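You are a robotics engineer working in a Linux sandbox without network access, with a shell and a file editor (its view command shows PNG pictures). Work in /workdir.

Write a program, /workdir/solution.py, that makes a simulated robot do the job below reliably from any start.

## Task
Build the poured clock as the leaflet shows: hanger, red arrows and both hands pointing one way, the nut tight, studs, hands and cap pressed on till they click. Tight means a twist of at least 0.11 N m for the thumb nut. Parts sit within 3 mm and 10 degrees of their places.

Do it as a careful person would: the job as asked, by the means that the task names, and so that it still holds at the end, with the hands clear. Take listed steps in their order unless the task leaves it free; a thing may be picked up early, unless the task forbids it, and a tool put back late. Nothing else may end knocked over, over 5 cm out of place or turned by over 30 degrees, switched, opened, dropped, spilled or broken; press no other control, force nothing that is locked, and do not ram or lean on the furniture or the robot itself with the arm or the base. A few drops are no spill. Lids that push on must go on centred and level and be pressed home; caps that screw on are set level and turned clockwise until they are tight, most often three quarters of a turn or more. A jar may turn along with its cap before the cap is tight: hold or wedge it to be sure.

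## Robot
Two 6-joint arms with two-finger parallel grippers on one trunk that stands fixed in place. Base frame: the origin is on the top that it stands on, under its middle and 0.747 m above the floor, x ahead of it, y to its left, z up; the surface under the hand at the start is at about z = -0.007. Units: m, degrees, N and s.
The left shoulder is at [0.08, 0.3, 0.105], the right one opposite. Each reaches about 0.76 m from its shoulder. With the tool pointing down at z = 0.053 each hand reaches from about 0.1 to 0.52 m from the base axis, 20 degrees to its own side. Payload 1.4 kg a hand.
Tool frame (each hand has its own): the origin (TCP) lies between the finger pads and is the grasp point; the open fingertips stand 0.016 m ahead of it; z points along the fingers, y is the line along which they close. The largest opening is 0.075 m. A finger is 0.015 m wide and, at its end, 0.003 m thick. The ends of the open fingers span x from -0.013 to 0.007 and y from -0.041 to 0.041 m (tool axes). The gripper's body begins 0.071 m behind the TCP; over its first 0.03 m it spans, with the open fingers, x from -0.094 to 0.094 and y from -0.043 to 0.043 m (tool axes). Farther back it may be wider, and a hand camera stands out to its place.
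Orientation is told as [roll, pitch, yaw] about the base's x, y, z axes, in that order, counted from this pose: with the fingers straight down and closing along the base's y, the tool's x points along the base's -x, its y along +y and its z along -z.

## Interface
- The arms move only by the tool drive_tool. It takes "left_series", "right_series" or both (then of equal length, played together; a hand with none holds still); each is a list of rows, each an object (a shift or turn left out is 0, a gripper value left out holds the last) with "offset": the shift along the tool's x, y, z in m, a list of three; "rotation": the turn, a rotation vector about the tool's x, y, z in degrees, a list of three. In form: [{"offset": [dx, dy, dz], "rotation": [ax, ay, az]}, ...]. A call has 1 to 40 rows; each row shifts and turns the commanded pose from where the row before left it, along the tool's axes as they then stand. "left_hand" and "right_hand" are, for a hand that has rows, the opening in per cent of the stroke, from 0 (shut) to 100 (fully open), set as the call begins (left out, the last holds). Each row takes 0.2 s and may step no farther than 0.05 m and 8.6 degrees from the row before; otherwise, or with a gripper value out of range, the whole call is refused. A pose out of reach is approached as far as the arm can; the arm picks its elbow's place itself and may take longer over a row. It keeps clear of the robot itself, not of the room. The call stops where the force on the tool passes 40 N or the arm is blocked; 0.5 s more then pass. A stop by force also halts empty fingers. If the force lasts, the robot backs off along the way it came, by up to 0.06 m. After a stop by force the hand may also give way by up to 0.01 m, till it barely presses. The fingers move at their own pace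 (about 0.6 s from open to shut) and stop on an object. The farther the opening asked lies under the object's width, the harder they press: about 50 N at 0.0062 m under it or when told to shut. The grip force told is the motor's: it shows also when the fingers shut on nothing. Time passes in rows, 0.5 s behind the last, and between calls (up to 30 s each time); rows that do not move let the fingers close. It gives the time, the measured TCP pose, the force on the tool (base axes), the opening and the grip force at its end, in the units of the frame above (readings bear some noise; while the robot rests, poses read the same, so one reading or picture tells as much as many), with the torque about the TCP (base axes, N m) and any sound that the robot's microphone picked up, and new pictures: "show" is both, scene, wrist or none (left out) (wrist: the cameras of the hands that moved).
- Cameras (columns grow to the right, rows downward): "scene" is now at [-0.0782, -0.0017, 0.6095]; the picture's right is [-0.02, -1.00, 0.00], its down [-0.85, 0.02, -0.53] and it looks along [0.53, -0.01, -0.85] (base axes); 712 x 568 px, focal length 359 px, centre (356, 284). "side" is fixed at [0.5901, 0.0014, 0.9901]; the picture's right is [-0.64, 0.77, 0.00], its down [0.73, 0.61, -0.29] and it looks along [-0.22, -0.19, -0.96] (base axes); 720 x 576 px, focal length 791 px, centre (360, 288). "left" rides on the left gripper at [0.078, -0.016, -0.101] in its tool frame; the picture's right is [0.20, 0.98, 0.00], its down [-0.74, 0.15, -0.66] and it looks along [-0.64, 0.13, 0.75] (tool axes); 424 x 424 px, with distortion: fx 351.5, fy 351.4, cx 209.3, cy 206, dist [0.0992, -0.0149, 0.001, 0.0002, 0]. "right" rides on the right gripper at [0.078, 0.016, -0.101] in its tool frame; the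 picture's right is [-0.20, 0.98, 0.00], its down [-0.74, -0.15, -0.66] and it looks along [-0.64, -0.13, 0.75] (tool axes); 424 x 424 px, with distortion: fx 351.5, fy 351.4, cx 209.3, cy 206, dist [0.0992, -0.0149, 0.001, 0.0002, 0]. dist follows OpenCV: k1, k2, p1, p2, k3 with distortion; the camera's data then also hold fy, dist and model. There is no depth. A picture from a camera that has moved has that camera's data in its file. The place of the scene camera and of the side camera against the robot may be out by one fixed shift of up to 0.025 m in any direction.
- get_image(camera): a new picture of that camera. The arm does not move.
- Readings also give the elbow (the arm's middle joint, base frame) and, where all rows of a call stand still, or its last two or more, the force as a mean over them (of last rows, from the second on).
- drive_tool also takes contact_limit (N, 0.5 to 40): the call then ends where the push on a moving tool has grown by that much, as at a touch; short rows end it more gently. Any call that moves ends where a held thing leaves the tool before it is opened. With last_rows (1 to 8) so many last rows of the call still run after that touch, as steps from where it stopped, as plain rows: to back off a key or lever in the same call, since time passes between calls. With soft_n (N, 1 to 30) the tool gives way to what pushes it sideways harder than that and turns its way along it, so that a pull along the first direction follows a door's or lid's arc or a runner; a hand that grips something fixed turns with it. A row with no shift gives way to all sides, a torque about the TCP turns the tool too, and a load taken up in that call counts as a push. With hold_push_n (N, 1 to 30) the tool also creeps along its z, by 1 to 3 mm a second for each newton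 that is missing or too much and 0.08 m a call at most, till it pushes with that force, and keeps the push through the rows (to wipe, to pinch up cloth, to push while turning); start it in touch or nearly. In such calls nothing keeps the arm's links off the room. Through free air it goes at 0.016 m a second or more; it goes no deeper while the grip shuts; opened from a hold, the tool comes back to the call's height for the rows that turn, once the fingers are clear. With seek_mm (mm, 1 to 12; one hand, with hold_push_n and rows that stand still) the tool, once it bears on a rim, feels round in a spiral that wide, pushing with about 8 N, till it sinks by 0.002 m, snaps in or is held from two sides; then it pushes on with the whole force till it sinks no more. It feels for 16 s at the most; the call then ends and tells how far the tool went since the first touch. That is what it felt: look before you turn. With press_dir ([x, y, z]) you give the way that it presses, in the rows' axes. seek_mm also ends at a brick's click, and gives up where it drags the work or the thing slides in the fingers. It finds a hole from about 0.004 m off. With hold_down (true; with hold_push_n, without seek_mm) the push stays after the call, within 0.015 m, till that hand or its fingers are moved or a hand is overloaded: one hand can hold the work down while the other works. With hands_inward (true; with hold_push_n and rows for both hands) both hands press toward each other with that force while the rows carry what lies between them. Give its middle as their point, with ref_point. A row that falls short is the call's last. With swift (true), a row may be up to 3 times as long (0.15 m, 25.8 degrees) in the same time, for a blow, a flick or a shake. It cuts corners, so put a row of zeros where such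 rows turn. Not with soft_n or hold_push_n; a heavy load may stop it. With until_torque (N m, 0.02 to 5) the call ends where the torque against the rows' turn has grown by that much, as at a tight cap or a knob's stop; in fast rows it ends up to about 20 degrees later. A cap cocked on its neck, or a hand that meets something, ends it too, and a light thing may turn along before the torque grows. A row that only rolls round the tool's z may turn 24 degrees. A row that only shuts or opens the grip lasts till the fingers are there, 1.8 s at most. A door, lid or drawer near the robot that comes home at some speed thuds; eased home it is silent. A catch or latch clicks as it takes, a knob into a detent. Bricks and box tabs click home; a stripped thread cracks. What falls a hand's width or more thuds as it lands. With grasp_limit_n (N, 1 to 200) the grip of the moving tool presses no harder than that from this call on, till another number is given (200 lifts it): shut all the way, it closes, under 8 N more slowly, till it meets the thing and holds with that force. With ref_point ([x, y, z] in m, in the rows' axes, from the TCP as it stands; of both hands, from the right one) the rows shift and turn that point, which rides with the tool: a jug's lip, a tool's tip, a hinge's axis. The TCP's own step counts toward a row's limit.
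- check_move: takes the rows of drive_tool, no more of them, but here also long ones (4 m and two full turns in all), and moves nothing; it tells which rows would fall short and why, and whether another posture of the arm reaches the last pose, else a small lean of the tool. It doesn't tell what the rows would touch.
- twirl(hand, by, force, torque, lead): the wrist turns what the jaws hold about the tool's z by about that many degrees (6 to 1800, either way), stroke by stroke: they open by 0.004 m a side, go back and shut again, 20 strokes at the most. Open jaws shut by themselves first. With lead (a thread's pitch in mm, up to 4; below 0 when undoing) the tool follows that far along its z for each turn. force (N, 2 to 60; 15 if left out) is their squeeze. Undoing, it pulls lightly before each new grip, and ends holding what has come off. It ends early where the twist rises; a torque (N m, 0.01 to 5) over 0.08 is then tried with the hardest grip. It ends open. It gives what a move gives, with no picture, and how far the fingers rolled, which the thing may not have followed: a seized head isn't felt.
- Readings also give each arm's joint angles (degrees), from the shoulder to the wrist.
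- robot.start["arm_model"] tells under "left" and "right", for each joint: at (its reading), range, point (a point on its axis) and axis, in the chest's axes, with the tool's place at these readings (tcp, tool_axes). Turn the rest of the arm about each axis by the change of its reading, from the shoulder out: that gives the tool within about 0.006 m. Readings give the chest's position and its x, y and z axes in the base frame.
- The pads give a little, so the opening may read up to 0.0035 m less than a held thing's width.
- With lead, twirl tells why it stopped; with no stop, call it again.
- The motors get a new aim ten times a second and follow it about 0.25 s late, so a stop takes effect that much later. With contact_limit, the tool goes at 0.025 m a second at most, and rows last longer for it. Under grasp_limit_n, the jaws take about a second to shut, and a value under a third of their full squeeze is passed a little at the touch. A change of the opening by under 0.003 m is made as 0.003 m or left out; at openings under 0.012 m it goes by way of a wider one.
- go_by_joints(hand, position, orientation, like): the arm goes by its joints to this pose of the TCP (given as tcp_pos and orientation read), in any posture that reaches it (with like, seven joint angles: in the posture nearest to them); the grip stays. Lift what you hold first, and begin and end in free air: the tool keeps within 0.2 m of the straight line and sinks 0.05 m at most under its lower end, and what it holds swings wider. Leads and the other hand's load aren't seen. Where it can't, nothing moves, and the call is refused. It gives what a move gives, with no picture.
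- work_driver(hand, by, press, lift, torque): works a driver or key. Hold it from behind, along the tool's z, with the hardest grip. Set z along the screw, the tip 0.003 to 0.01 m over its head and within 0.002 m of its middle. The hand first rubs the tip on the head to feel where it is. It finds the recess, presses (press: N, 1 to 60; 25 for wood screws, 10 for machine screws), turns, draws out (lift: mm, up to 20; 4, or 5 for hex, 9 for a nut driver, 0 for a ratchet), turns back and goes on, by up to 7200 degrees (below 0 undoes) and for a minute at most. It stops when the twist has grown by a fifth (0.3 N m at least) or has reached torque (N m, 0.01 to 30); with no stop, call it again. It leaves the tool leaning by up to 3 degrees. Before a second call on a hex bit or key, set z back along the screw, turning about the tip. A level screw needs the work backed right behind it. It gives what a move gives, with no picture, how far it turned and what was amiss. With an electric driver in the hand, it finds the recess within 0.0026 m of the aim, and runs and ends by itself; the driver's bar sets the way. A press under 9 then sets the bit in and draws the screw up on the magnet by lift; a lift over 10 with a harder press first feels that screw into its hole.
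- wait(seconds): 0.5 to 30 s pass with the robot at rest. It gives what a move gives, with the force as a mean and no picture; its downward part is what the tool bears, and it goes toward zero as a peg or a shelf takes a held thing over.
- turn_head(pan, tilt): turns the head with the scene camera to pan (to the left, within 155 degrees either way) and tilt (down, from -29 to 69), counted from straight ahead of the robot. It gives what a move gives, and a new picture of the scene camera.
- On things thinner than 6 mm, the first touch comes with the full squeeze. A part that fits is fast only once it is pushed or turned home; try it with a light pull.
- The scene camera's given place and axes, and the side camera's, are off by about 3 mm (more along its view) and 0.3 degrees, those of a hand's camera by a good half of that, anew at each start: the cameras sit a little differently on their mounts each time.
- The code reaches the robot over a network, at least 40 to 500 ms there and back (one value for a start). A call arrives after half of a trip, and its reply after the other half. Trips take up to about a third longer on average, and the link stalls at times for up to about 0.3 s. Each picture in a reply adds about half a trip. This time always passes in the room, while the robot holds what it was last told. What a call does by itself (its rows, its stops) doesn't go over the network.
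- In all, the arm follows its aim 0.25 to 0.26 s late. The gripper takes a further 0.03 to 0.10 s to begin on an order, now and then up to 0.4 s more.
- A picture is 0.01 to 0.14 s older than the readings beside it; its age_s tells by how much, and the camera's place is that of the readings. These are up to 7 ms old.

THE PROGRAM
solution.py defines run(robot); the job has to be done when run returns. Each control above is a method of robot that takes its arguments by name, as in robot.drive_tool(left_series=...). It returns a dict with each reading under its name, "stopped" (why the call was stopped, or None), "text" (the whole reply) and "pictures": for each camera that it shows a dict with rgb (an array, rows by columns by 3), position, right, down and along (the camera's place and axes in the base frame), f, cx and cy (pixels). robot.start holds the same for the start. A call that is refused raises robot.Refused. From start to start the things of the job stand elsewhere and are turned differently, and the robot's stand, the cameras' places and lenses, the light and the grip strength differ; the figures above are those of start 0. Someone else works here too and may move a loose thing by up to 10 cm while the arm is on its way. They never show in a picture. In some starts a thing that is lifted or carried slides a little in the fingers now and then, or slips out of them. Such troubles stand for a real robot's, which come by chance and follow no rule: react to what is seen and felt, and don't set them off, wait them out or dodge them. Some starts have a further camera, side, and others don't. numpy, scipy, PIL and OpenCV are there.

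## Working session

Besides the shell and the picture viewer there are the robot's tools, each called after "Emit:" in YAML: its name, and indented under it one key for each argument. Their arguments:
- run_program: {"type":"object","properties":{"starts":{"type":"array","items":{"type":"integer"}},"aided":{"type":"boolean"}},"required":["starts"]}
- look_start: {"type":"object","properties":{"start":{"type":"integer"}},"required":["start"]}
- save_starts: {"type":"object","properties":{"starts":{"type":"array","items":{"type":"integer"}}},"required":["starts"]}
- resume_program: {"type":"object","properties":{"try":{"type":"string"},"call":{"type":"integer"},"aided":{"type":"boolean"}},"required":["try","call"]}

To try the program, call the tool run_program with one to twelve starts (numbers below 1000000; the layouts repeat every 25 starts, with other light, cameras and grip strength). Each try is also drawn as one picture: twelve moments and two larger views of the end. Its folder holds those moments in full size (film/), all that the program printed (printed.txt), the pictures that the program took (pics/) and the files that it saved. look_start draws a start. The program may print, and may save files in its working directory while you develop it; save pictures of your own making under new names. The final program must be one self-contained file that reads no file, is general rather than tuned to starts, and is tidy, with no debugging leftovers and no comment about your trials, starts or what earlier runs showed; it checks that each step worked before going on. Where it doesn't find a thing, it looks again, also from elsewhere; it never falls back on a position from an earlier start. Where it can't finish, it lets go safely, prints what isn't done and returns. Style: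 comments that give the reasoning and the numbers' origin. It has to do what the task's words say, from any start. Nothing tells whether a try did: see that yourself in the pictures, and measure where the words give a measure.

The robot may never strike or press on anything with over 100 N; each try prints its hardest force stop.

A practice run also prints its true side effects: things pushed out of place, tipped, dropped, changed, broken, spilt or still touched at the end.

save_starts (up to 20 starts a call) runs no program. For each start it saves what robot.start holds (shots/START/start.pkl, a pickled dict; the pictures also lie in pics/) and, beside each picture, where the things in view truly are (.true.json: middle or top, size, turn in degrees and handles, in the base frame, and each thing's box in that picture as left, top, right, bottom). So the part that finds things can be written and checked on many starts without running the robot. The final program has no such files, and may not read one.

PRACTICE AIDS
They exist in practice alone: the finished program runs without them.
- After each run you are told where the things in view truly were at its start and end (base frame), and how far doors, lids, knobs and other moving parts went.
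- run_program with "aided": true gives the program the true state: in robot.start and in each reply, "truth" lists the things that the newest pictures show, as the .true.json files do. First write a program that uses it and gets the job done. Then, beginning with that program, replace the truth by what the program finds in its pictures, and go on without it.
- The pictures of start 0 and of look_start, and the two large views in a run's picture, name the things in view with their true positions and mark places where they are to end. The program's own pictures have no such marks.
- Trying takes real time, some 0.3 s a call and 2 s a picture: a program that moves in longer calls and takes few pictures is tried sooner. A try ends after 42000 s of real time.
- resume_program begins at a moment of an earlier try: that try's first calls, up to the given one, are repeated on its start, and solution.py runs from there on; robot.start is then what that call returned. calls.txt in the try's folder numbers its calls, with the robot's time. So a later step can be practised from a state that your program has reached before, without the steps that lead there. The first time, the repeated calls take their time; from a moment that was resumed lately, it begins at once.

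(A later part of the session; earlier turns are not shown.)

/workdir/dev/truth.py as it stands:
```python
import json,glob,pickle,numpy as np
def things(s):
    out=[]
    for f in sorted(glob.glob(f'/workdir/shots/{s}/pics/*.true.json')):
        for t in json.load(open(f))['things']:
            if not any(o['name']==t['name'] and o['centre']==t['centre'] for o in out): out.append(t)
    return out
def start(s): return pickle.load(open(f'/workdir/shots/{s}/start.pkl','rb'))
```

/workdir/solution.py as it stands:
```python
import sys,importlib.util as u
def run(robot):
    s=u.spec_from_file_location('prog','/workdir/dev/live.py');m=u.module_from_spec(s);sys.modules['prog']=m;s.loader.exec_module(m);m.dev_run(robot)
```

```bash
cd /workdir; cat dev/m3.py dev/m6.py dev/m8.py; cat dev/hooks.py dev/build.py
```

```text
exec(open('/workdir/dev/m1.py').read())
def rock(h,t,pv): return turn(Z,h)@shift(pv)@turn(Y,t*DEG)@shift(-pv)@turn(Z,-h)
def main(robot,j):
    K=j.kit;H,M,D=K['holder'],K['movement'],K['dial']
    if not D.rests_on(H):
        a=j.arms[1];Hs=np.arange(0,360,5)*DEG;best=(9e9,);th=25
        R=j.relief(a,[D,K['puck']]);R0=j.relief(a)
        for flip in(1,-1):
            level=shift(-68,0,2.5)@leaning(0,np.pi/2)@turn(Z,flip*np.pi/2);P=upright(D.pose)@turn(Z,-yaw_of(D.pose))
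            op=turn(Z,Hs)@shift(-75)@turn(Y,th*DEG)@shift(75,0,9.5)@level
            c=j.awkwardness(a,P@op,D,80,R)+j.awkwardness(a,P@op@shift(z=-35),D,30,R0)
            S=shift(*H.pose[:3,3]);q=j.awkwardness(a,S@shift(z=46)@rock(Hs,10,0)@turn(Z,Hs)@level,D,50,R0)
            q=q+j.awkwardness(a,S@shift(z=46)@rock(Hs,10,0)@turn(Z,Hs)@level@shift(z=-40),D,50,R0)+abs(Hs-.9)
            if c.min()+q.min()<best[0]: best=(c.min()+q.min(),inv(D.pose)@P@op[c.argmin()],inv(D.pose)@P@rock(Hs,th,38)[c.argmin()]@turn(Z,Hs[c.argmin()])@level,inv(D.pose)@P@turn(Z,Hs[c.argmin()])@level,Hs[q.argmin()])
        _,op,up,hold,hp=best
        j.travel(a,D.pose@op@shift(z=-35),32);j.look(a);j.close_in(a,lambda:D.pose@op@shift(z=-28),1.5);j.close_in(a,lambda:D.pose@op,1.5)
        a.follow(between(a.pose,D.pose@up,10),opening=14);a.set_opening(0);a.move(raised(a.pose,20),5)
        D.put(a,inv(hold),doubt(3,.3,1,3));a.held=D;j.look(a);log_truth(D,K['puck']);log(untwist(hold@D.within(a)));checkpoint(j,'held dial')
        d=inv(D.within(a))[:3,2];h=np.arctan2(d[1],d[0]);spin=turn(Z,hp-h-yaw_of(M.pose))@rock(h,10,0)
        seat=lambda:M.pose@shift(z=21.2)
        goal=lambda h:raised(seat()@spin,h)@inv(D.within(a))
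        j.travel(a,goal(60));j.look(a)
        for h,t in((40,1.5),(28,1.5),(20,1),(13,1)): j.close_in(a,lambda:goal(h),(t,t,1.5),4);log_truth(D)
        a.held=None;a.set_opening(23);D.put(M,shift(z=21.2)@turn(Z,yaw_of(D.within(M))),doubt(.3,.1,.2,2))
        a.move(a.pose@shift(z=-38),6,free=False);a.move(raised(a.pose,60));j.look(a);log_truth(D);checkpoint(j,'put dial')
    a=j.arms[0]
    T=lambda y,h:shift(*M.pose[:3,3])@shift(z=26.2+h)@leaning(y*DEG,0)@shift(-1.5,0,-TIP)
    j.travel(a,T(-80,45),70);j.look(a);j.close_in(a,lambda:T(-80,3),1);log_truth(D,K['hanger'])
    a.move(T(-80,-5),2);a.follow([T(y,-5) for y in range(-80,1,5)],False);a.move(T(0,45),free=False);j.look(a);log_truth(D,K['hanger'])
    j.park(a);rng=np.random.default_rng(0);out=[]
    for k in range(260):
        a=j.arms[k%2]
        while 1:
            q=rng.uniform(*RANGES);T=link_poses(a.side,q)[6]
            if 10<T[2,3]<150 and T[2,2]<.1 and np.allclose(joints_for(a.side,T),q) and -150<T[0,3]<300 and T[1,3]*a.side<480: break
        Q=np.r_[np.linspace(a.aim,np.r_[q[0],a.aim[1:4],q[4:]],15)[1:-1],np.linspace(np.r_[q[0],a.aim[1:4],q[4:]],q,27)];P=[a.command,*link_poses(a.side,Q)[6]]
        rows=[{'offset':(s[:3]/1e3).tolist(),'rotation':(s[3:]/DEG).tolist()} for s in(untwist(inv(x)@y) for x,y in zip(P,P[1:]))]
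        try: r=robot.check_move(**{a.name+'_series':rows});out.append((a.side,Q,r['text']))
        except Exception as e: out.append((a.side,Q,'REF'+str(e)))
    pickle.dump(out,open('cm.pkl','wb'))
KP=np.array([80,80,80,10,10,10])*1e3
def press(a,point,forces,q0=None):
    q0=a.joints if q0 is None else q0;L=link_poses(a.side,q0)
    ax=np.array([l[:3,x] for l,(_,x) in zip(L,LINKS)]);p=(L[6]@inv(a.pose)@[*point,1])[:3];dn=L[6][:3,:3]@-a.pose[2,:3]
    per=np.cross(ax,p-np.array(L)[:6,:3,3])@dn/KP
    return a.drive([q0+per*f for f in forces])
def bring(j,p,seat0,hover):
    if isinstance(p.parent,Arm): arm=p.parent
    else: arm,grip=j.plan(p,seat0(),hover+15);j.take(p,arm,grip);log_truth(p);checkpoint(j,'held '+p.name)
    spin=np.eye(4)
    if p.name in ROUND:
        A=np.arange(0,360,5)*DEG;spin=turn(Z,A[j.awkwardness(arm,seat0()@shift(z=5)@turn(Z,A)@inv(p.within(arm)),p,hover+15,j.relief(arm)).argmin()])
    goal=lambda h:raised(seat0()@spin,h)@inv(p.within(arm))
    j.travel(arm,goal(hover+14));j.look(arm);return arm,goal
def main(robot,j):
    K=j.kit;H,M,D,N=K['holder'],K['movement'],K['dial'],K['thumb nut']
    if DEV.robot.n==440:
        for t in(K['steel washer'],N): t.put(M,shift(z=26.2 if t is not N else 27.6),doubt(.2,.2,.1))
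        pos=M.pose[:3,3];H.put(j.table,shift(*pos[:2])@turn(Z,177*DEG),doubt(2,.1,.1,2));M.put(H,shift(z=12),doubt(.4,.1,.1,1));D.put(M,shift(z=21.2)@turn(Z,12*DEG),doubt(.3,.1,.2,4))
        for a in j.arms: j.view(D.pose[:3,3],270,arms=[a])
        log_truth(H,D)

    todo=[(p,D,turn(Z,k*np.pi/2)@shift(0,60,.4),[4.6]) for k,p in enumerate(j.studs)]+[(K['hour hand'],M,shift(z=39),[18,13.2,6.4]),(K['minute hand'],M,shift(z=45.4),[11.6,6.8]),(K['cap'],M,shift(z=52.2),[4.8])]
    for p,base,local,ledges in todo:
        if p.parent is base: continue
        seat=lambda:base.pose@local
        a,goal=bring(j,p,seat,ledges[0]+3)
        def rep(): j.look(a);log('   off',(p.pose-seat())[:3,3]);log_truth(p)
        for l in ledges[:-1]: j.close_in(a,lambda:goal(l+2),(.8,.8,1.2));rep()
        l=ledges[-1]
        for t in range(4):
            j.close_in(a,lambda:goal(l+2),(.4,.4,1.2));rep();checkpoint(j,'hover '+p.name)
            a.move(goal(0),1.5);rep()
            if (p.pose-seat())[2,3]<l-1.5: break
        else: return
        q0=a.joints;f0=0
        for f in(4,12,19,26,32):
            r=press(a,p.pose[:3,3],np.linspace(f0,f,4),q0);f0=f
            if f==4: rep()
            if r.get('heard'): break
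        press(a,p.pose[:3,3],np.linspace(f0,0,5),q0);a.held=None;p.hand_over(base);p.loosen(doubt(.5,1.5,2,1));a.set_opening(26);a.move(raised(a.pose,40),8,free=False);rep();checkpoint(j,'put '+p.name)
KP=np.array([80,80,80,10,10,10])*1e3
def press(a,point,forces,q0=None):
    q0=a.joints if q0 is None else q0;L=link_poses(a.side,q0)
    ax=np.array([l[:3,x] for l,(_,x) in zip(L,LINKS)]);p=(L[6]@inv(a.pose)@[*point,1])[:3];dn=L[6][:3,:3]@-a.pose[2,:3]
    per=np.cross(ax,p-np.array(L)[:6,:3,3])@dn/KP
    return a.drive([q0+per*f for f in forces])
def bring(j,p,seat0,hover):
    if isinstance(p.parent,Arm): arm=p.parent
    else: arm,grip=j.plan(p,seat0(),hover+15);j.take(p,arm,grip);log_truth(p);checkpoint(j,'held '+p.name)
    spin=np.eye(4)
    if p.name in ROUND:
        A=np.arange(0,360,5)*DEG;spin=turn(Z,A[j.awkwardness(arm,seat0()@shift(z=5)@turn(Z,A)@inv(p.within(arm)),p,hover+15,j.relief(arm)).argmin()])
    goal=lambda h:raised(seat0()@spin,h)@inv(p.within(arm))
    j.travel(arm,goal(hover+14));j.look(arm);return arm,goal

def give(a,point):
    L=link_poses(a.side,a.joints);ax=np.array([l[:3,x] for l,(_,x) in zip(L,LINKS)]);p=(L[6]@inv(a.pose)@[*point,1])[:3]
    return np.cross(ax,p-np.array(L)[:6,:3,3])@L[6][:3,:3]@a.pose[:3,:3].T/KP[:,None]
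def main(robot,j):
    K=j.kit;H,M,D,N=K['holder'],K['movement'],K['dial'],K['thumb nut']
    if DEV.robot.n==693: a=j.arms[1];a.command=link_poses(-1,joints_for(-1,a.command)-DEG*np.array([.35,0,-1.3,.9,.2,-.5]))[6];a.trim=a.trim*0
    for p,base,local,ledges in [(K['minute hand'],M,shift(z=45.4),[11.6,6.8]),(K['cap'],M,shift(z=52.2),[4.8])]:
        if p.parent is base: continue
        seat=lambda:base.pose@local
        a,goal=bring(j,p,seat,ledges[0]+3);off=lambda:(p.pose-seat())[:3,3];l=ledges[-1]
        j.close_in(a,lambda:goal(ledges[0]+5),(1,1,2.5));checkpoint(j,'hover '+p.name);bias=np.zeros(3)
        for t in range(30):
            h=max(off()[2],l);r=a.follow([shift(*bias)@goal(z) for z in(h+5,h+5,*np.arange(h+3,l-5,-2))],False);o1=off();j.look(a);o2=off();bias-=.3*o2*[1,1,0];o3=''
            if o2[2]>l-1.5 and not r.get('heard'):
                G=give(a,p.pose[:3,3]);u=-o2*[1,1,0];u/=norm(u);v=np.array([-u[1],u[0],0]);q=a.aim
                r=a.drive([q+G@f*(1.2 if t%2 else .7) for f in(u*.5,u,u,0*u,-u,-u,v,v,-v,-v,0*u)]);j.look(a);o3=off()
            log('S',t,o1,o2,o3,np.round(r[a.name+'_ft_force']),r.get('heard',''))
            if r.get('heard') or t>11 and off()[2]<l-1.5: break
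        log_truth(p);q0=a.joints;f0=0
        for f in(4,12,19,26,32):
            if r.get('heard'): break
            r=press(a,p.pose[:3,3],np.linspace(f0,f,4),q0);f0=f
        press(a,p.pose[:3,3],np.linspace(f0,0,5),q0);a.held=None;p.hand_over(base);p.loosen(doubt(.5,1.5,2,1));a.set_opening(26);a.move(raised(a.pose,40),8,free=False);j.look(a);log('   off',off());log_truth(p);checkpoint(j,'put '+p.name)
# ---- dev hooks
import pickle,os,time,json,traceback,sys
np.set_printoptions(suppress=True,linewidth=200,precision=2)
cv2.setNumThreads(1)
class DEV: out=None;save=False;npic=0;last=None;ov=None;truth={};robot=None;line='';t0=time.time()
def log(*a):
    flush_picture()
    if DEV.out: print(*a,file=DEV.out,flush=True)
def flush_picture():
    if DEV.line and DEV.out: print(f'   p{DEV.npic}:'+DEV.line,file=DEV.out,flush=True)
    if DEV.line and DEV.save and DEV.ov is not None: cv2.imwrite(f'ov/{DEV.npic:03d}.jpg',DEV.ov,[cv2.IMWRITE_JPEG_QUALITY,88])
    DEV.line=''
def log_picture(world,picture):
    if picture is DEV.last: return
    flush_picture();DEV.last=picture;DEV.npic+=1;DEV.line=' '
    DEV.ov=cv2.resize(picture.rgb[...,::-1],None,fx=2,fy=2,interpolation=cv2.INTER_CUBIC)
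    if DEV.save:
        os.makedirs('ov',exist_ok=True);arm=[a for a in world.arms if a.camera is picture.camera]
        pickle.dump((world,arm[0] if arm else None,DEV.robot.data[id(picture.rgb)]),open(f'ov/{DEV.npic:03d}.pkl','wb'))
def log_fit(picture,outline,share,colour,merit,mean,cov):
    t=outline.thing;d=t.belief.mean-mean;s=np.sqrt(np.diag(cov))+1e-9;m=np.sqrt(abs((d/s)@np.linalg.solve(cov/np.outer(s,s)+1e-9*np.eye(len(d)),d/s)))
    DEV.line+=f" {t.name[:4]}{'' if merit else '!'}({len(outline.edges)} {share:.2f} {colour:.1f} m{m:.1f})"
    if DEV.ov is not None and picture is DEV.last:
        for u in outline.trace(t.within(picture.camera))[0]:
            if abs(u).max()<2000: cv2.circle(DEV.ov,tuple(np.round(((u+.5)*2-.5)*16).astype(int)),13,(0,255,0) if merit else (255,0,255),-1,cv2.LINE_AA,4)
def extras(r): return {k:v for k,v in r.items() if not k.startswith(('left_','right_','chest','head','left j','right j')) and k not in('stopped','text','time','truth','pictures')}
def log_move(arm,n,options,r):
    if DEV.save:
        with open('moves.pkl','ab') as f: pickle.dump(dict(n=DEV.robot.n,rows=n,side=arm.side,aim=arm.aim,slack=arm.slack,cmd=joints_for(arm.side,arm.command),q=arm.joints,F=r[arm.name+'_ft_force'],T=r[arm.name+'_wrist_torque'],trim=arm.trim,t=r['time'],stopped=r['stopped']),f)
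    o={k:v for k,v in options.items() if k!='show'}
    log(f"  c{DEV.robot.n} {arm.name[0]} {n}r at",arm.pose[:3,3].round(1),'lag',(arm.command[:3,3]-arm.reading[:3,3]).round(1),'F',np.array(r[arm.name+'_ft_force']).round(0),f'op {arm.opening:.1f}',o or '',r['stopped'] or '',extras(r) or '')
class Proxy:
    def __init__(s,r): s.r=r;s.start=r.start;s.Refused=r.Refused;s.n=0;s.data={};s.note(r.start)
    def __reduce__(s): return (the_robot,())
    def note(s,r):
        for p in (r.get('pictures') or {}).values(): s.data[id(p['rgb'])]=p
        while len(s.data)>12: s.data.pop(next(iter(s.data)))
        if r.get('truth'): DEV.truth=r['truth']
    def __getattr__(s,k):
        f=getattr(s.r,k)
        def g(**a):
            s.n+=1;r=f(**a);s.note(r);return r
        return g
def the_robot(): return DEV.robot
def log_truth(*things):
    for t in things:
        c=[o for o in DEV.truth if o['name'].endswith(t.name)]
        if c:
            p=apply(t.pose,(t.shape.corners.min(0)+t.shape.corners.max(0))[None]/2)[0];o=min(c,key=lambda o:norm(np.array(o['centre'])*1e3-p))
            log('   TRUE',t.name,np.array(o['centre'])*1e3,'z',np.array(o['foot_top_z'])*1e3,'yaw',o['yaw'],'tilt',o.get('tilt'),'| est',p.round(1),f'yaw {yaw_of(t.pose)/DEG:.1f} tilt {tilt_of(t.pose)/DEG:.1f}')
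def checkpoint(job,tag):
    log(f'== {tag} call {DEV.robot.n} real {time.time()-DEV.t0:.0f}s cpu {time.process_time():.0f}s')
    os.makedirs('ck',exist_ok=True);pickle.dump((job,DEV.npic),open(f'ck/{DEV.robot.n}.pkl','wb'))
def dev_run(robot):
    DEV.robot=Proxy(robot);DEV.out=open('log.txt','w');DEV.save=True;job=None
    if robot.start.get('time',1)>0.5:
        tr,n=open('/workdir/dev/resume.txt').read().split();DEV.robot.n=int(n);job,DEV.npic=pickle.load(open(f'/workdir/runs/{tr}/ck/{n}.pkl','rb'))
        for t in job.things: t.shape=SHAPES[t.name]
    try: main(DEV.robot,job)
    except Exception: log(traceback.format_exc());print("CRASH",traceback.format_exc()[-100:])
    log('end',DEV.robot.n,'calls',DEV.npic,'pictures',f'real {time.time()-DEV.t0:.0f}s cpu {time.process_time():.0f}s')
def main(robot,job):
    (job or Job(robot)).build()
"""python dev/build.py [final] [main file]  ->  solution.py ; always writes dev/prog.py (importable dev build)"""
import glob,sys,re
src='\n\n'.join(open(f).read() for f in sorted(glob.glob('/workdir/src/*.py')))
open('/workdir/dev/prog.py','w').write(src+'\n\n'+open('/workdir/dev/hooks.py').read())
if 'final' in sys.argv:
    open('/workdir/solution.py','w').write(''.join(l for l in src.splitlines(True) if not l.rstrip().endswith('#dev')))
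elif len(sys.argv)>1:
    extra=open('/workdir/dev/'+sys.argv[1]).read() if sys.argv[1].endswith('.py') else ''
    open('/workdir/dev/live.py','w').write(open('/workdir/dev/prog.py').read()+'\n'+extra)
    open('/workdir/solution.py','w').write("import sys,importlib.util as u\ndef run(robot):\n    s=u.spec_from_file_location('prog','/workdir/dev/live.py');m=u.module_from_spec(s);sys.modules['prog']=m;s.loader.exec_module(m);m.dev_run(robot)\n")
```

```bash
cd /workdir; cat dev/t_plan.py dev/off.py; cat dev/m5.py | head -80
```

```text
from off import *
import sys
def sim(n,j=None):
    j=j or world(n);out='';t0=time.time()
    if j.kit['dial'].parent: j.kit['puck'].hand_over(j.table)
    for name in SEATS:
        for p in (sorted(j.studs,key=lambda s:-tilt_of(s.pose)) if name=='stud' else [j.kit[name]]):
            seats=j.seats(p);txt=''
            if p.rests_on(j.table):
              for hop in range(5):
                st,c,a,g=j.plan(p,seats)
                if not np.isfinite(c): txt+=f"X{min(norm(p.pose[:2,3]-[60,y]) for y in(300,-300))/10:.0f}";break
                if hop==0: txt+=f'{c:.0f}'
                T=p.pose@g;tools,_=grips(name);cand=(TURNS[:,None]@tools).reshape(-1,4,4)
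                tips=j.station_of(p).tips;cand2=(TURNS[:,None,None]@tips@tools[:,None]).reshape(len(cand),-1,4,4);g0=cand[abs(cand2-g).sum((2,3)).min(1).argmin()]
                p.put(a,inv(g0),doubt());a.held=p;s,L=j.choose_place(a,st);a.held=None
                if s is None: txt+='?';break
                txt+=a.name[0]
                if s.is_seat: seats=[s];break
                p.put(s.parent,s.local@turn(Z,yaw_of(L)) if name=='dial' else L,doubt())
            else: txt='-'
            p.put(seats[0].parent,seats[0].local@shift(z=-5.9*(name=='thumb nut')),doubt());j.done.append(p);out+=f'{txt:7s}'
    print(f'{n:4d}',out,f'{time.time()-t0:.0f}s',flush=True)
if __name__=='__main__':
    for n in eval(sys.argv[1]): sim(n)
"""offline world from the true places"""
from prog import *
from truth import things,start
class Fake:
    def __init__(s,n): s.start=start(n);s.Refused=Exception
def world(n,cls=None):
    j=(cls or globals().get('Job',Planner))(Fake(n));T=things(n);z=[t for t in T if 'holder' in t['name']][0]['foot_top_z'][0]*1e3
    j.table.local=shift(z=z);studs=list(j.studs)
    for t in T:
        for k,th in list(j.kit.items())+[('stud',None)]:
            if t['name'].endswith(k) and k not in ON_BOARD and k!='puck':
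                th=th or studs.pop(0);yaw=t['yaw']*DEG;c=(th.shape.corners.min(0)+th.shape.corners.max(0))/2
                if k=='board':
                    h=[u for u in T if 'hanger' in u['name']]
                    if h: yaw=h[0]['yaw']*DEG
                th.put(j.table,shift(t['centre'][0]*1e3,t['centre'][1]*1e3,t['foot_top_z'][0]*1e3-z)@turn(Z,yaw)@shift(-c[0],-c[1])@resting_poses(th)[round(t.get('tilt',0)/90) if k in KNOBS else 0],doubt())
    B=j.kit['board']
    for t in T:
        for k in ON_BOARD:
            if t['name'].endswith(k) and not B.parent:
                th=j.kit[k];c=(th.shape.corners.min(0)+th.shape.corners.max(0))/2;yaw=t['yaw']*DEG+(np.pi/2 if k in ROUND else 0)
                B.put(j.table,shift(t['centre'][0]*1e3,t['centre'][1]*1e3,18)@turn(Z,yaw)@shift(-c[0],-c[1])@inv(th.local),doubt())
    return j
def main(robot,j):
    K=j.kit;H,M,D,N=K['holder'],K['movement'],K['dial'],K['thumb nut'];a=j.arms[1]
    def rep(r): log('    Tz',r[a.name+'_wrist_torque'][2],'h',N.within(M)[2,3].round(1),'lag6',((joints_for(a.side,a.command)-a.joints)/DEG)[5].round(2),f'{time.time()-DEV.t0:.0f}s')
    def tool(yaw,z,lean): return shift(*M.pose[:3,3])@shift(z=z)@leaning(yaw,lean)@shift(-1.5,0,-TIP)
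    lean=10*DEG
    for s in range(4):
        z=N.within(M)[2,3]+2.5;y=np.arctan2(-a.pose[1,0],-a.pose[0,0]);Y=y+np.arange(0,300,16)*DEG;n=np.argmin(joint_room(a.joints_at(tool(Y,z,lean)))>2*DEG);Y=Y[:max(n,1)];y=Y[-1]
        a.follow(tool(Y,z,lean),swift=True);a.move(tool(y,z,lean))
        r=a.set_opening(0);rep(r);Y=y-np.arange(5,300,5)*DEG;n=np.argmin(joint_room(a.joints_at(tool(Y,z,lean)))>2*DEG)
        for h in range(0,n,4):
            r=a.follow(tool(Y[h:min(h+4,n)],z-5,lean),False);rep(r)
            if h%16==12 or abs(r[a.name+'_wrist_torque'][2])>.08: j.look(a);log_truth(N,D,H)
            if abs(r[a.name+'_wrist_torque'][2])>.35: a.set_opening(34);a.restart();a.move(raised(a.pose,50));j.look(a);log_truth(N,D,H);checkpoint(j,'tight');return
        a.set_opening(34);N.loosen(doubt(.1,1,.2,0));j.look(a);checkpoint(j,'stroke')
```

```bash
cd /workdir/dev; export OMP_NUM_THREADS=1; python build.py; (python t_plan.py "range(0,25)" > /tmp/p1.txt &) ; python t_plan.py "range(25,51)" > /tmp/p2.txt; sleep 3; cat /tmp/p1.txt /tmp/p2.txt
```

```text
   0 0r     1r     1r     6l     1r     0r     2r     1r     1r     1r     7rl    7rl    2r      4s
   1 0l     1l     1l     23rrr  1l     1l     X35    1r     1l     1r     1l     2l     2l      4s
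   2 1l     2l     1l     4r     1l     1l     1l     1l     2r     1l     1r     1r     2l      3s
   3 0r     1r     0r     5l     1r     0r     1r     1r     3r     1r     3r     7rr    -       3s
   4 1r     3r     1r     4r     1r     1r     10r    1r     3r     2r     4r     X69    2r      3s
   5 0l     1r     1r     12rr   1r     0r     X28    1l     1r     1l     0r     1r     X24     4s
   6 0r     1r     1r     4l     1r     0r     1r     1r     1r     2r     1r     1r     2r      3s
   7 0l     2l     1r     5r     1r     0r     1r     1r     1r     1r     0r     1r     2l      4s
   8 0l     2l     1l     4l     1l     1r     1r     1r     3r     1l     1r     2r     2l      4s
   9 0l     9ll    2l     4r     2l     X69    X74    X77    2l     X73    3l     9ll    3r      3s
  10 2l     7rl    1r     5r     1r     0r     1l     1r     1l     -      1r     1r     -       4s
  11 1l     2r     1l     28lrr  1l     1l     1r     1l     1l     1l     2l     4r     2l      4s
  12 0l     6rl    1r     9l     1r     0r     X32    1r     1r     1l     0r     0r     2l      4s
  13 X29    1r     1r     14rl   1r     0r     1r     1l     1r     2r     0r     0r     2l      4s
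  14 2l     1r     0l     38rrrr 1r     0r     7l     1l     1r     1l     1r     1r     2l      4s
  15 0r     2r     1r     4r     1r     1r     X71    2r     X68    -      3r     5r     2r      3s
  16 0l     2r     1r     5r     1r     1r     1l     1l     1l     1l     4r     4r     2l      4s
  17 6rl    X63    X66    4r     X71    X76    X78    1l     7l     -      X69    X74    -       2s
  18 X11    2r     1l     15rl   1l     1l     1l     1l     1l     1l     2r     3r     2l      4s
  19 0l     2r     1l     24rrr  1r     0r     1r     1l     1l     1r     0r     0r     X8      4s
  20 5rr    2r     1r     4l     1r     1r     3r     1r     X70    3r     9rr    X67    2r      4s
  21 0l     6rl    1l     14lr   1r     0r     1r     1r     2r     1l     1r     1r     1l      4s
  22 0r     1r     1r     4l     1r     0r     X35    1r     2r     4r     1r     3r     2r      3s
  23 0r     6rl    1r     13rr   1r     0r     2r     1r     -      -      0r     0r     2r      4s
  24 0l     1r     0l     5r     1l     1r     1r     1r     X27    -      1r     1r     2l      4s
  25 0l     2r     1l     7r     1r     0r     1r     1r     1r     1l     2r     2r     1l      4s
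  26 0l     1l     1l     23rrr  1l     1l     X35    1r     1l     1r     1l     2l     2l      4s
  27 1l     2l     1l     4r     1l     1l     1l     1l     2r     1l     1r     1r     2l      3s
  28 0r     1r     0r     5l     1r     0r     1r     1r     3r     1r     2r     7rr    -       3s
  29 1r     3r     1r     4r     1r     1r     10r    1r     3r     2r     4r     X69    2r      3s
  30 0l     1r     1r     12rr   1r     0r     X28    1l     1r     1l     0r     1r     X24     4s
  31 0r     1r     1r     4l     1r     0r     1r     1r     1r     2r     1r     1r     2r      3s
  32 0l     2l     1l     4r     1l     1r     1l     1r     2r     2r     1r     1r     2l      4s
  33 0l     2l     1l     4l     1l     1r     1r     1r     3r     1l     1r     2r     2l      3s
  34 0l     9ll    2l     4r     2l     X69    X74    X77    2l     X73    3l     10ll   3r      3s
  35 2l     7rl    1r     5r     1r     0r     1l     1r     1l     -      0r     1r     -       4s
  36 1r     1r     1l     24rrr  1r     0r     1r     1r     1l     1l     2r     3r     2l      4s
  37 0l     6rl    1r     9l     1r     0r     X32    1r     1r     1l     0r     0r     2l      4s
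  38 1r     8rr    1r     12lr   1r     1r     3r     1r     9r     3r     2r     4r     2r      3s
  39 1r     2r     1l     24rrr  1l     1r     1r     1l     1r     2r     2r     3r     2l      4s
  40 0r     2r     1r     4r     1r     1r     X71    2r     X68    2r     3r     5r     2r      3s
  41 0l     1r     1r     7r     1r     0r     1l     1l     2l     1l     2r     2r     1l      4s
  42 2r     2r     1r     4r     1r     1r     5r     1r     2r     9r     3r     X68    2r      3s
  43 X11    3r     1l     15rl   1l     1l     1l     1l     1l     1l     2r     3r     2l      4s
  44 0l     2l     1l     24rrr  1r     0r     1r     1l     1l     1r     0r     0r     X8      4s
  45 2l     1r     1l     4l     1r     1r     1r     1l     1r     2r     3r     3r     2l      3s
  46 0l     6rl    1l     14lr   1r     0r     1r     1r     2r     1l     1r     1r     1l      4s
  47 0r     1r     1r     4l     1r     1r     X35    1r     2r     5r     1r     3r     2r      3s
  48 0r     6rl    1r     13rr   1r     0r     2r     1r     -      -      0r     0r     2r      4s
  49 0l     1r     0l     5r     1l     1r     1l     1r     X27    -      1r     1r     2l      4s
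  50 0r     1r     1r     6l     1r     0r     2r     1r     1r     1r     7rl    8rl    2r      4s
```

```bash
cd /workdir; cat dev/m2.py | head -40; echo ----; cat dev/m4.py; ls runs | tail -22; ls runs/028*; grep -il puck runs/*/*.txt | head; grep -h "TRUE puck" runs/*/log.txt | head -3; cd dev; python -c "
from truth import things
for t in things(7): print(t['name'],t['centre'],t['size'],t['yaw'])"
```

```text
def main(robot,j):
    a=j.arms[0];yaw=-60*DEG;B=shift(60,300,0)@turn(Z,yaw);T=B@shift(520,0,110)@leaning(0,33*DEG)
    FRICTION[:]=0;a.drive(np.linspace(a.aim,joints_for(1,T),12))
    x=np.zeros(3)
    for d,n in [((0,0,0),1)]*6+[((0,0,0),10)]*3+[((-1,0,0),1)]*6+[((1,0,0),1)]*6+[((-.2,0,0),1)]*8+[((-5,0,0),2),((5,0,0),2)]*3+[((0,0,-2),2)]*6+[((0,0,2),2)]*6+[((0,0,-6),2),((0,0,6),2)]*3+[((0,0,-6),12),((0,0,6),12)]*2:
        a.drive([joints_for(1,shift(*B[:3,:3]@(x+np.array(d)*(k+1)/n))@T) for k in range(n)]);x=x+d
        log('S',d,n,B[:3,:3].T@(a.command[:3,3]-a.reading[:3,3]),((a.aim-a.joints)/DEG)[1:4],(a.joints/DEG)[1:4])
----
exec(open('/workdir/dev/m1.py').read())
def bring(j,p,seat0,ledges,end):
    if isinstance(p.parent,Arm): arm=p.parent
    else: arm,grip=j.plan(p,seat0(),ledges[0]+15);j.take(p,arm,grip);log_truth(p);checkpoint(j,'held '+p.name)
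    spin=np.eye(4)
    if p.name in ROUND:
        A=np.arange(0,360,5)*DEG;spin=turn(Z,A[j.awkwardness(arm,seat0()@shift(z=5)@turn(Z,A)@inv(p.within(arm)),p,ledges[0]+15,j.relief(arm)).argmin()])
    seat=lambda:seat0()@spin
    goal=lambda h:raised(seat(),h)@inv(p.within(arm))
    j.travel(arm,goal(ledges[0]+14));j.look(arm)
    for l in ledges[:-1]: j.close_in(arm,lambda:goal(l+2.5),1.5)
    lower(j,arm,p,seat,ledges[-1],end);return arm,seat
def main(robot,j):
    K=j.kit;H,M,D=K['holder'],K['movement'],K['dial']
    p=K['steel washer'];arm,seat=bring(j,p,lambda:M.pose@shift(z=26.2),[30.8,12.8],2)
    arm.held=None;arm.set_opening(31);p.put(M,shift(z=26.2),doubt(.3,.1,.1));arm.move(raised(arm.pose,55),8,free=False);j.look(arm);log_truth(p)
    p=K['thumb nut'];arm,seat=bring(j,p,lambda:M.pose@shift(z=27.8),[29.2,11.2],5.7);checkpoint(j,'nut on')
010_start7
011_start7
012_start7
013_start7
014_start7
015_start7
016_start7
017_start7
018_start7
019_start7
020_start7
021_start7
022_start7
023_start7
024_start7
025_start7
026_start32
026_start57
026_start7
027_start32
027_start7
028_start7
calls.txt
ck
film
film.png
log.txt
moves.pkl
ov
pics
printed.txt
solution.py
runs/008_start7/log.txt
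runs/010_start7/log.txt
runs/015_start7/log.txt
runs/017_start7/log.txt
runs/019_start7/log.txt
runs/020_start7/log.txt
runs/022_start7/log.txt
runs/023_start7/log.txt
runs/024_start7/log.txt
runs/025_start7/log.txt
   TRUE puck [278. 254.  13.] z [-4. 31.] yaw 146.0 tilt 0 | est [274.5 256.2  15.1] yaw -83.9 tilt 0.1
   TRUE puck [278. 254.  13.] z [-4. 31.] yaw 146.0 tilt 0 | est [274.7 255.9  15.1] yaw -83.9 tilt 0.1
clock holder [0.336, 0.043, 0.012] [0.17, 0.175, 0.033] 177.0
clock movement [0.144, 0.11, 0.024] [0.056, 0.056, 0.057] -157.0
steel hanger [0.378, -0.145, 0.014] [0.022, 0.072, 0.001] -87.0
rubber washer [0.24, -0.152, 0.015] [0.024, 0.024, 0.003] -177.0
poured dial [0.278, 0.254, 0.033] [0.15, 0.15, 0.005] -174.0
steel washer [0.242, -0.202, 0.015] [0.02, 0.02, 0.002] -177.0
thumb nut [0.245, -0.252, 0.018] [0.023, 0.023, 0.008] -177.0
hour stud [0.177, -0.104, 0.003] [0.012, 0.012, 0.014] -33.0
hour stud [0.191, -0.219, 0.003] [0.012, 0.012, 0.014] 3.0
hour stud [0.474, -0.099, 0.003] [0.012, 0.012, 0.014] -26.0
hour stud [0.248, -0.332, 0.003] [0.012, 0.012, 0.014] -30.0
hour hand [0.399, -0.209, 0.017] [0.015, 0.048, 0.006] 93.0
minute hand [0.388, -0.259, 0.017] [0.015, 0.076, 0.006] 93.0
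red cap [0.144, -0.146, 0.002] [0.012, 0.012, 0.012] -157.0
parts board [0.328, -0.208, 0.008] [0.18, 0.22, 0.025] -87.0
leaflet [0.612, 0.135, 0.128] [0.42, 0.193, 0.265] -92.0
```

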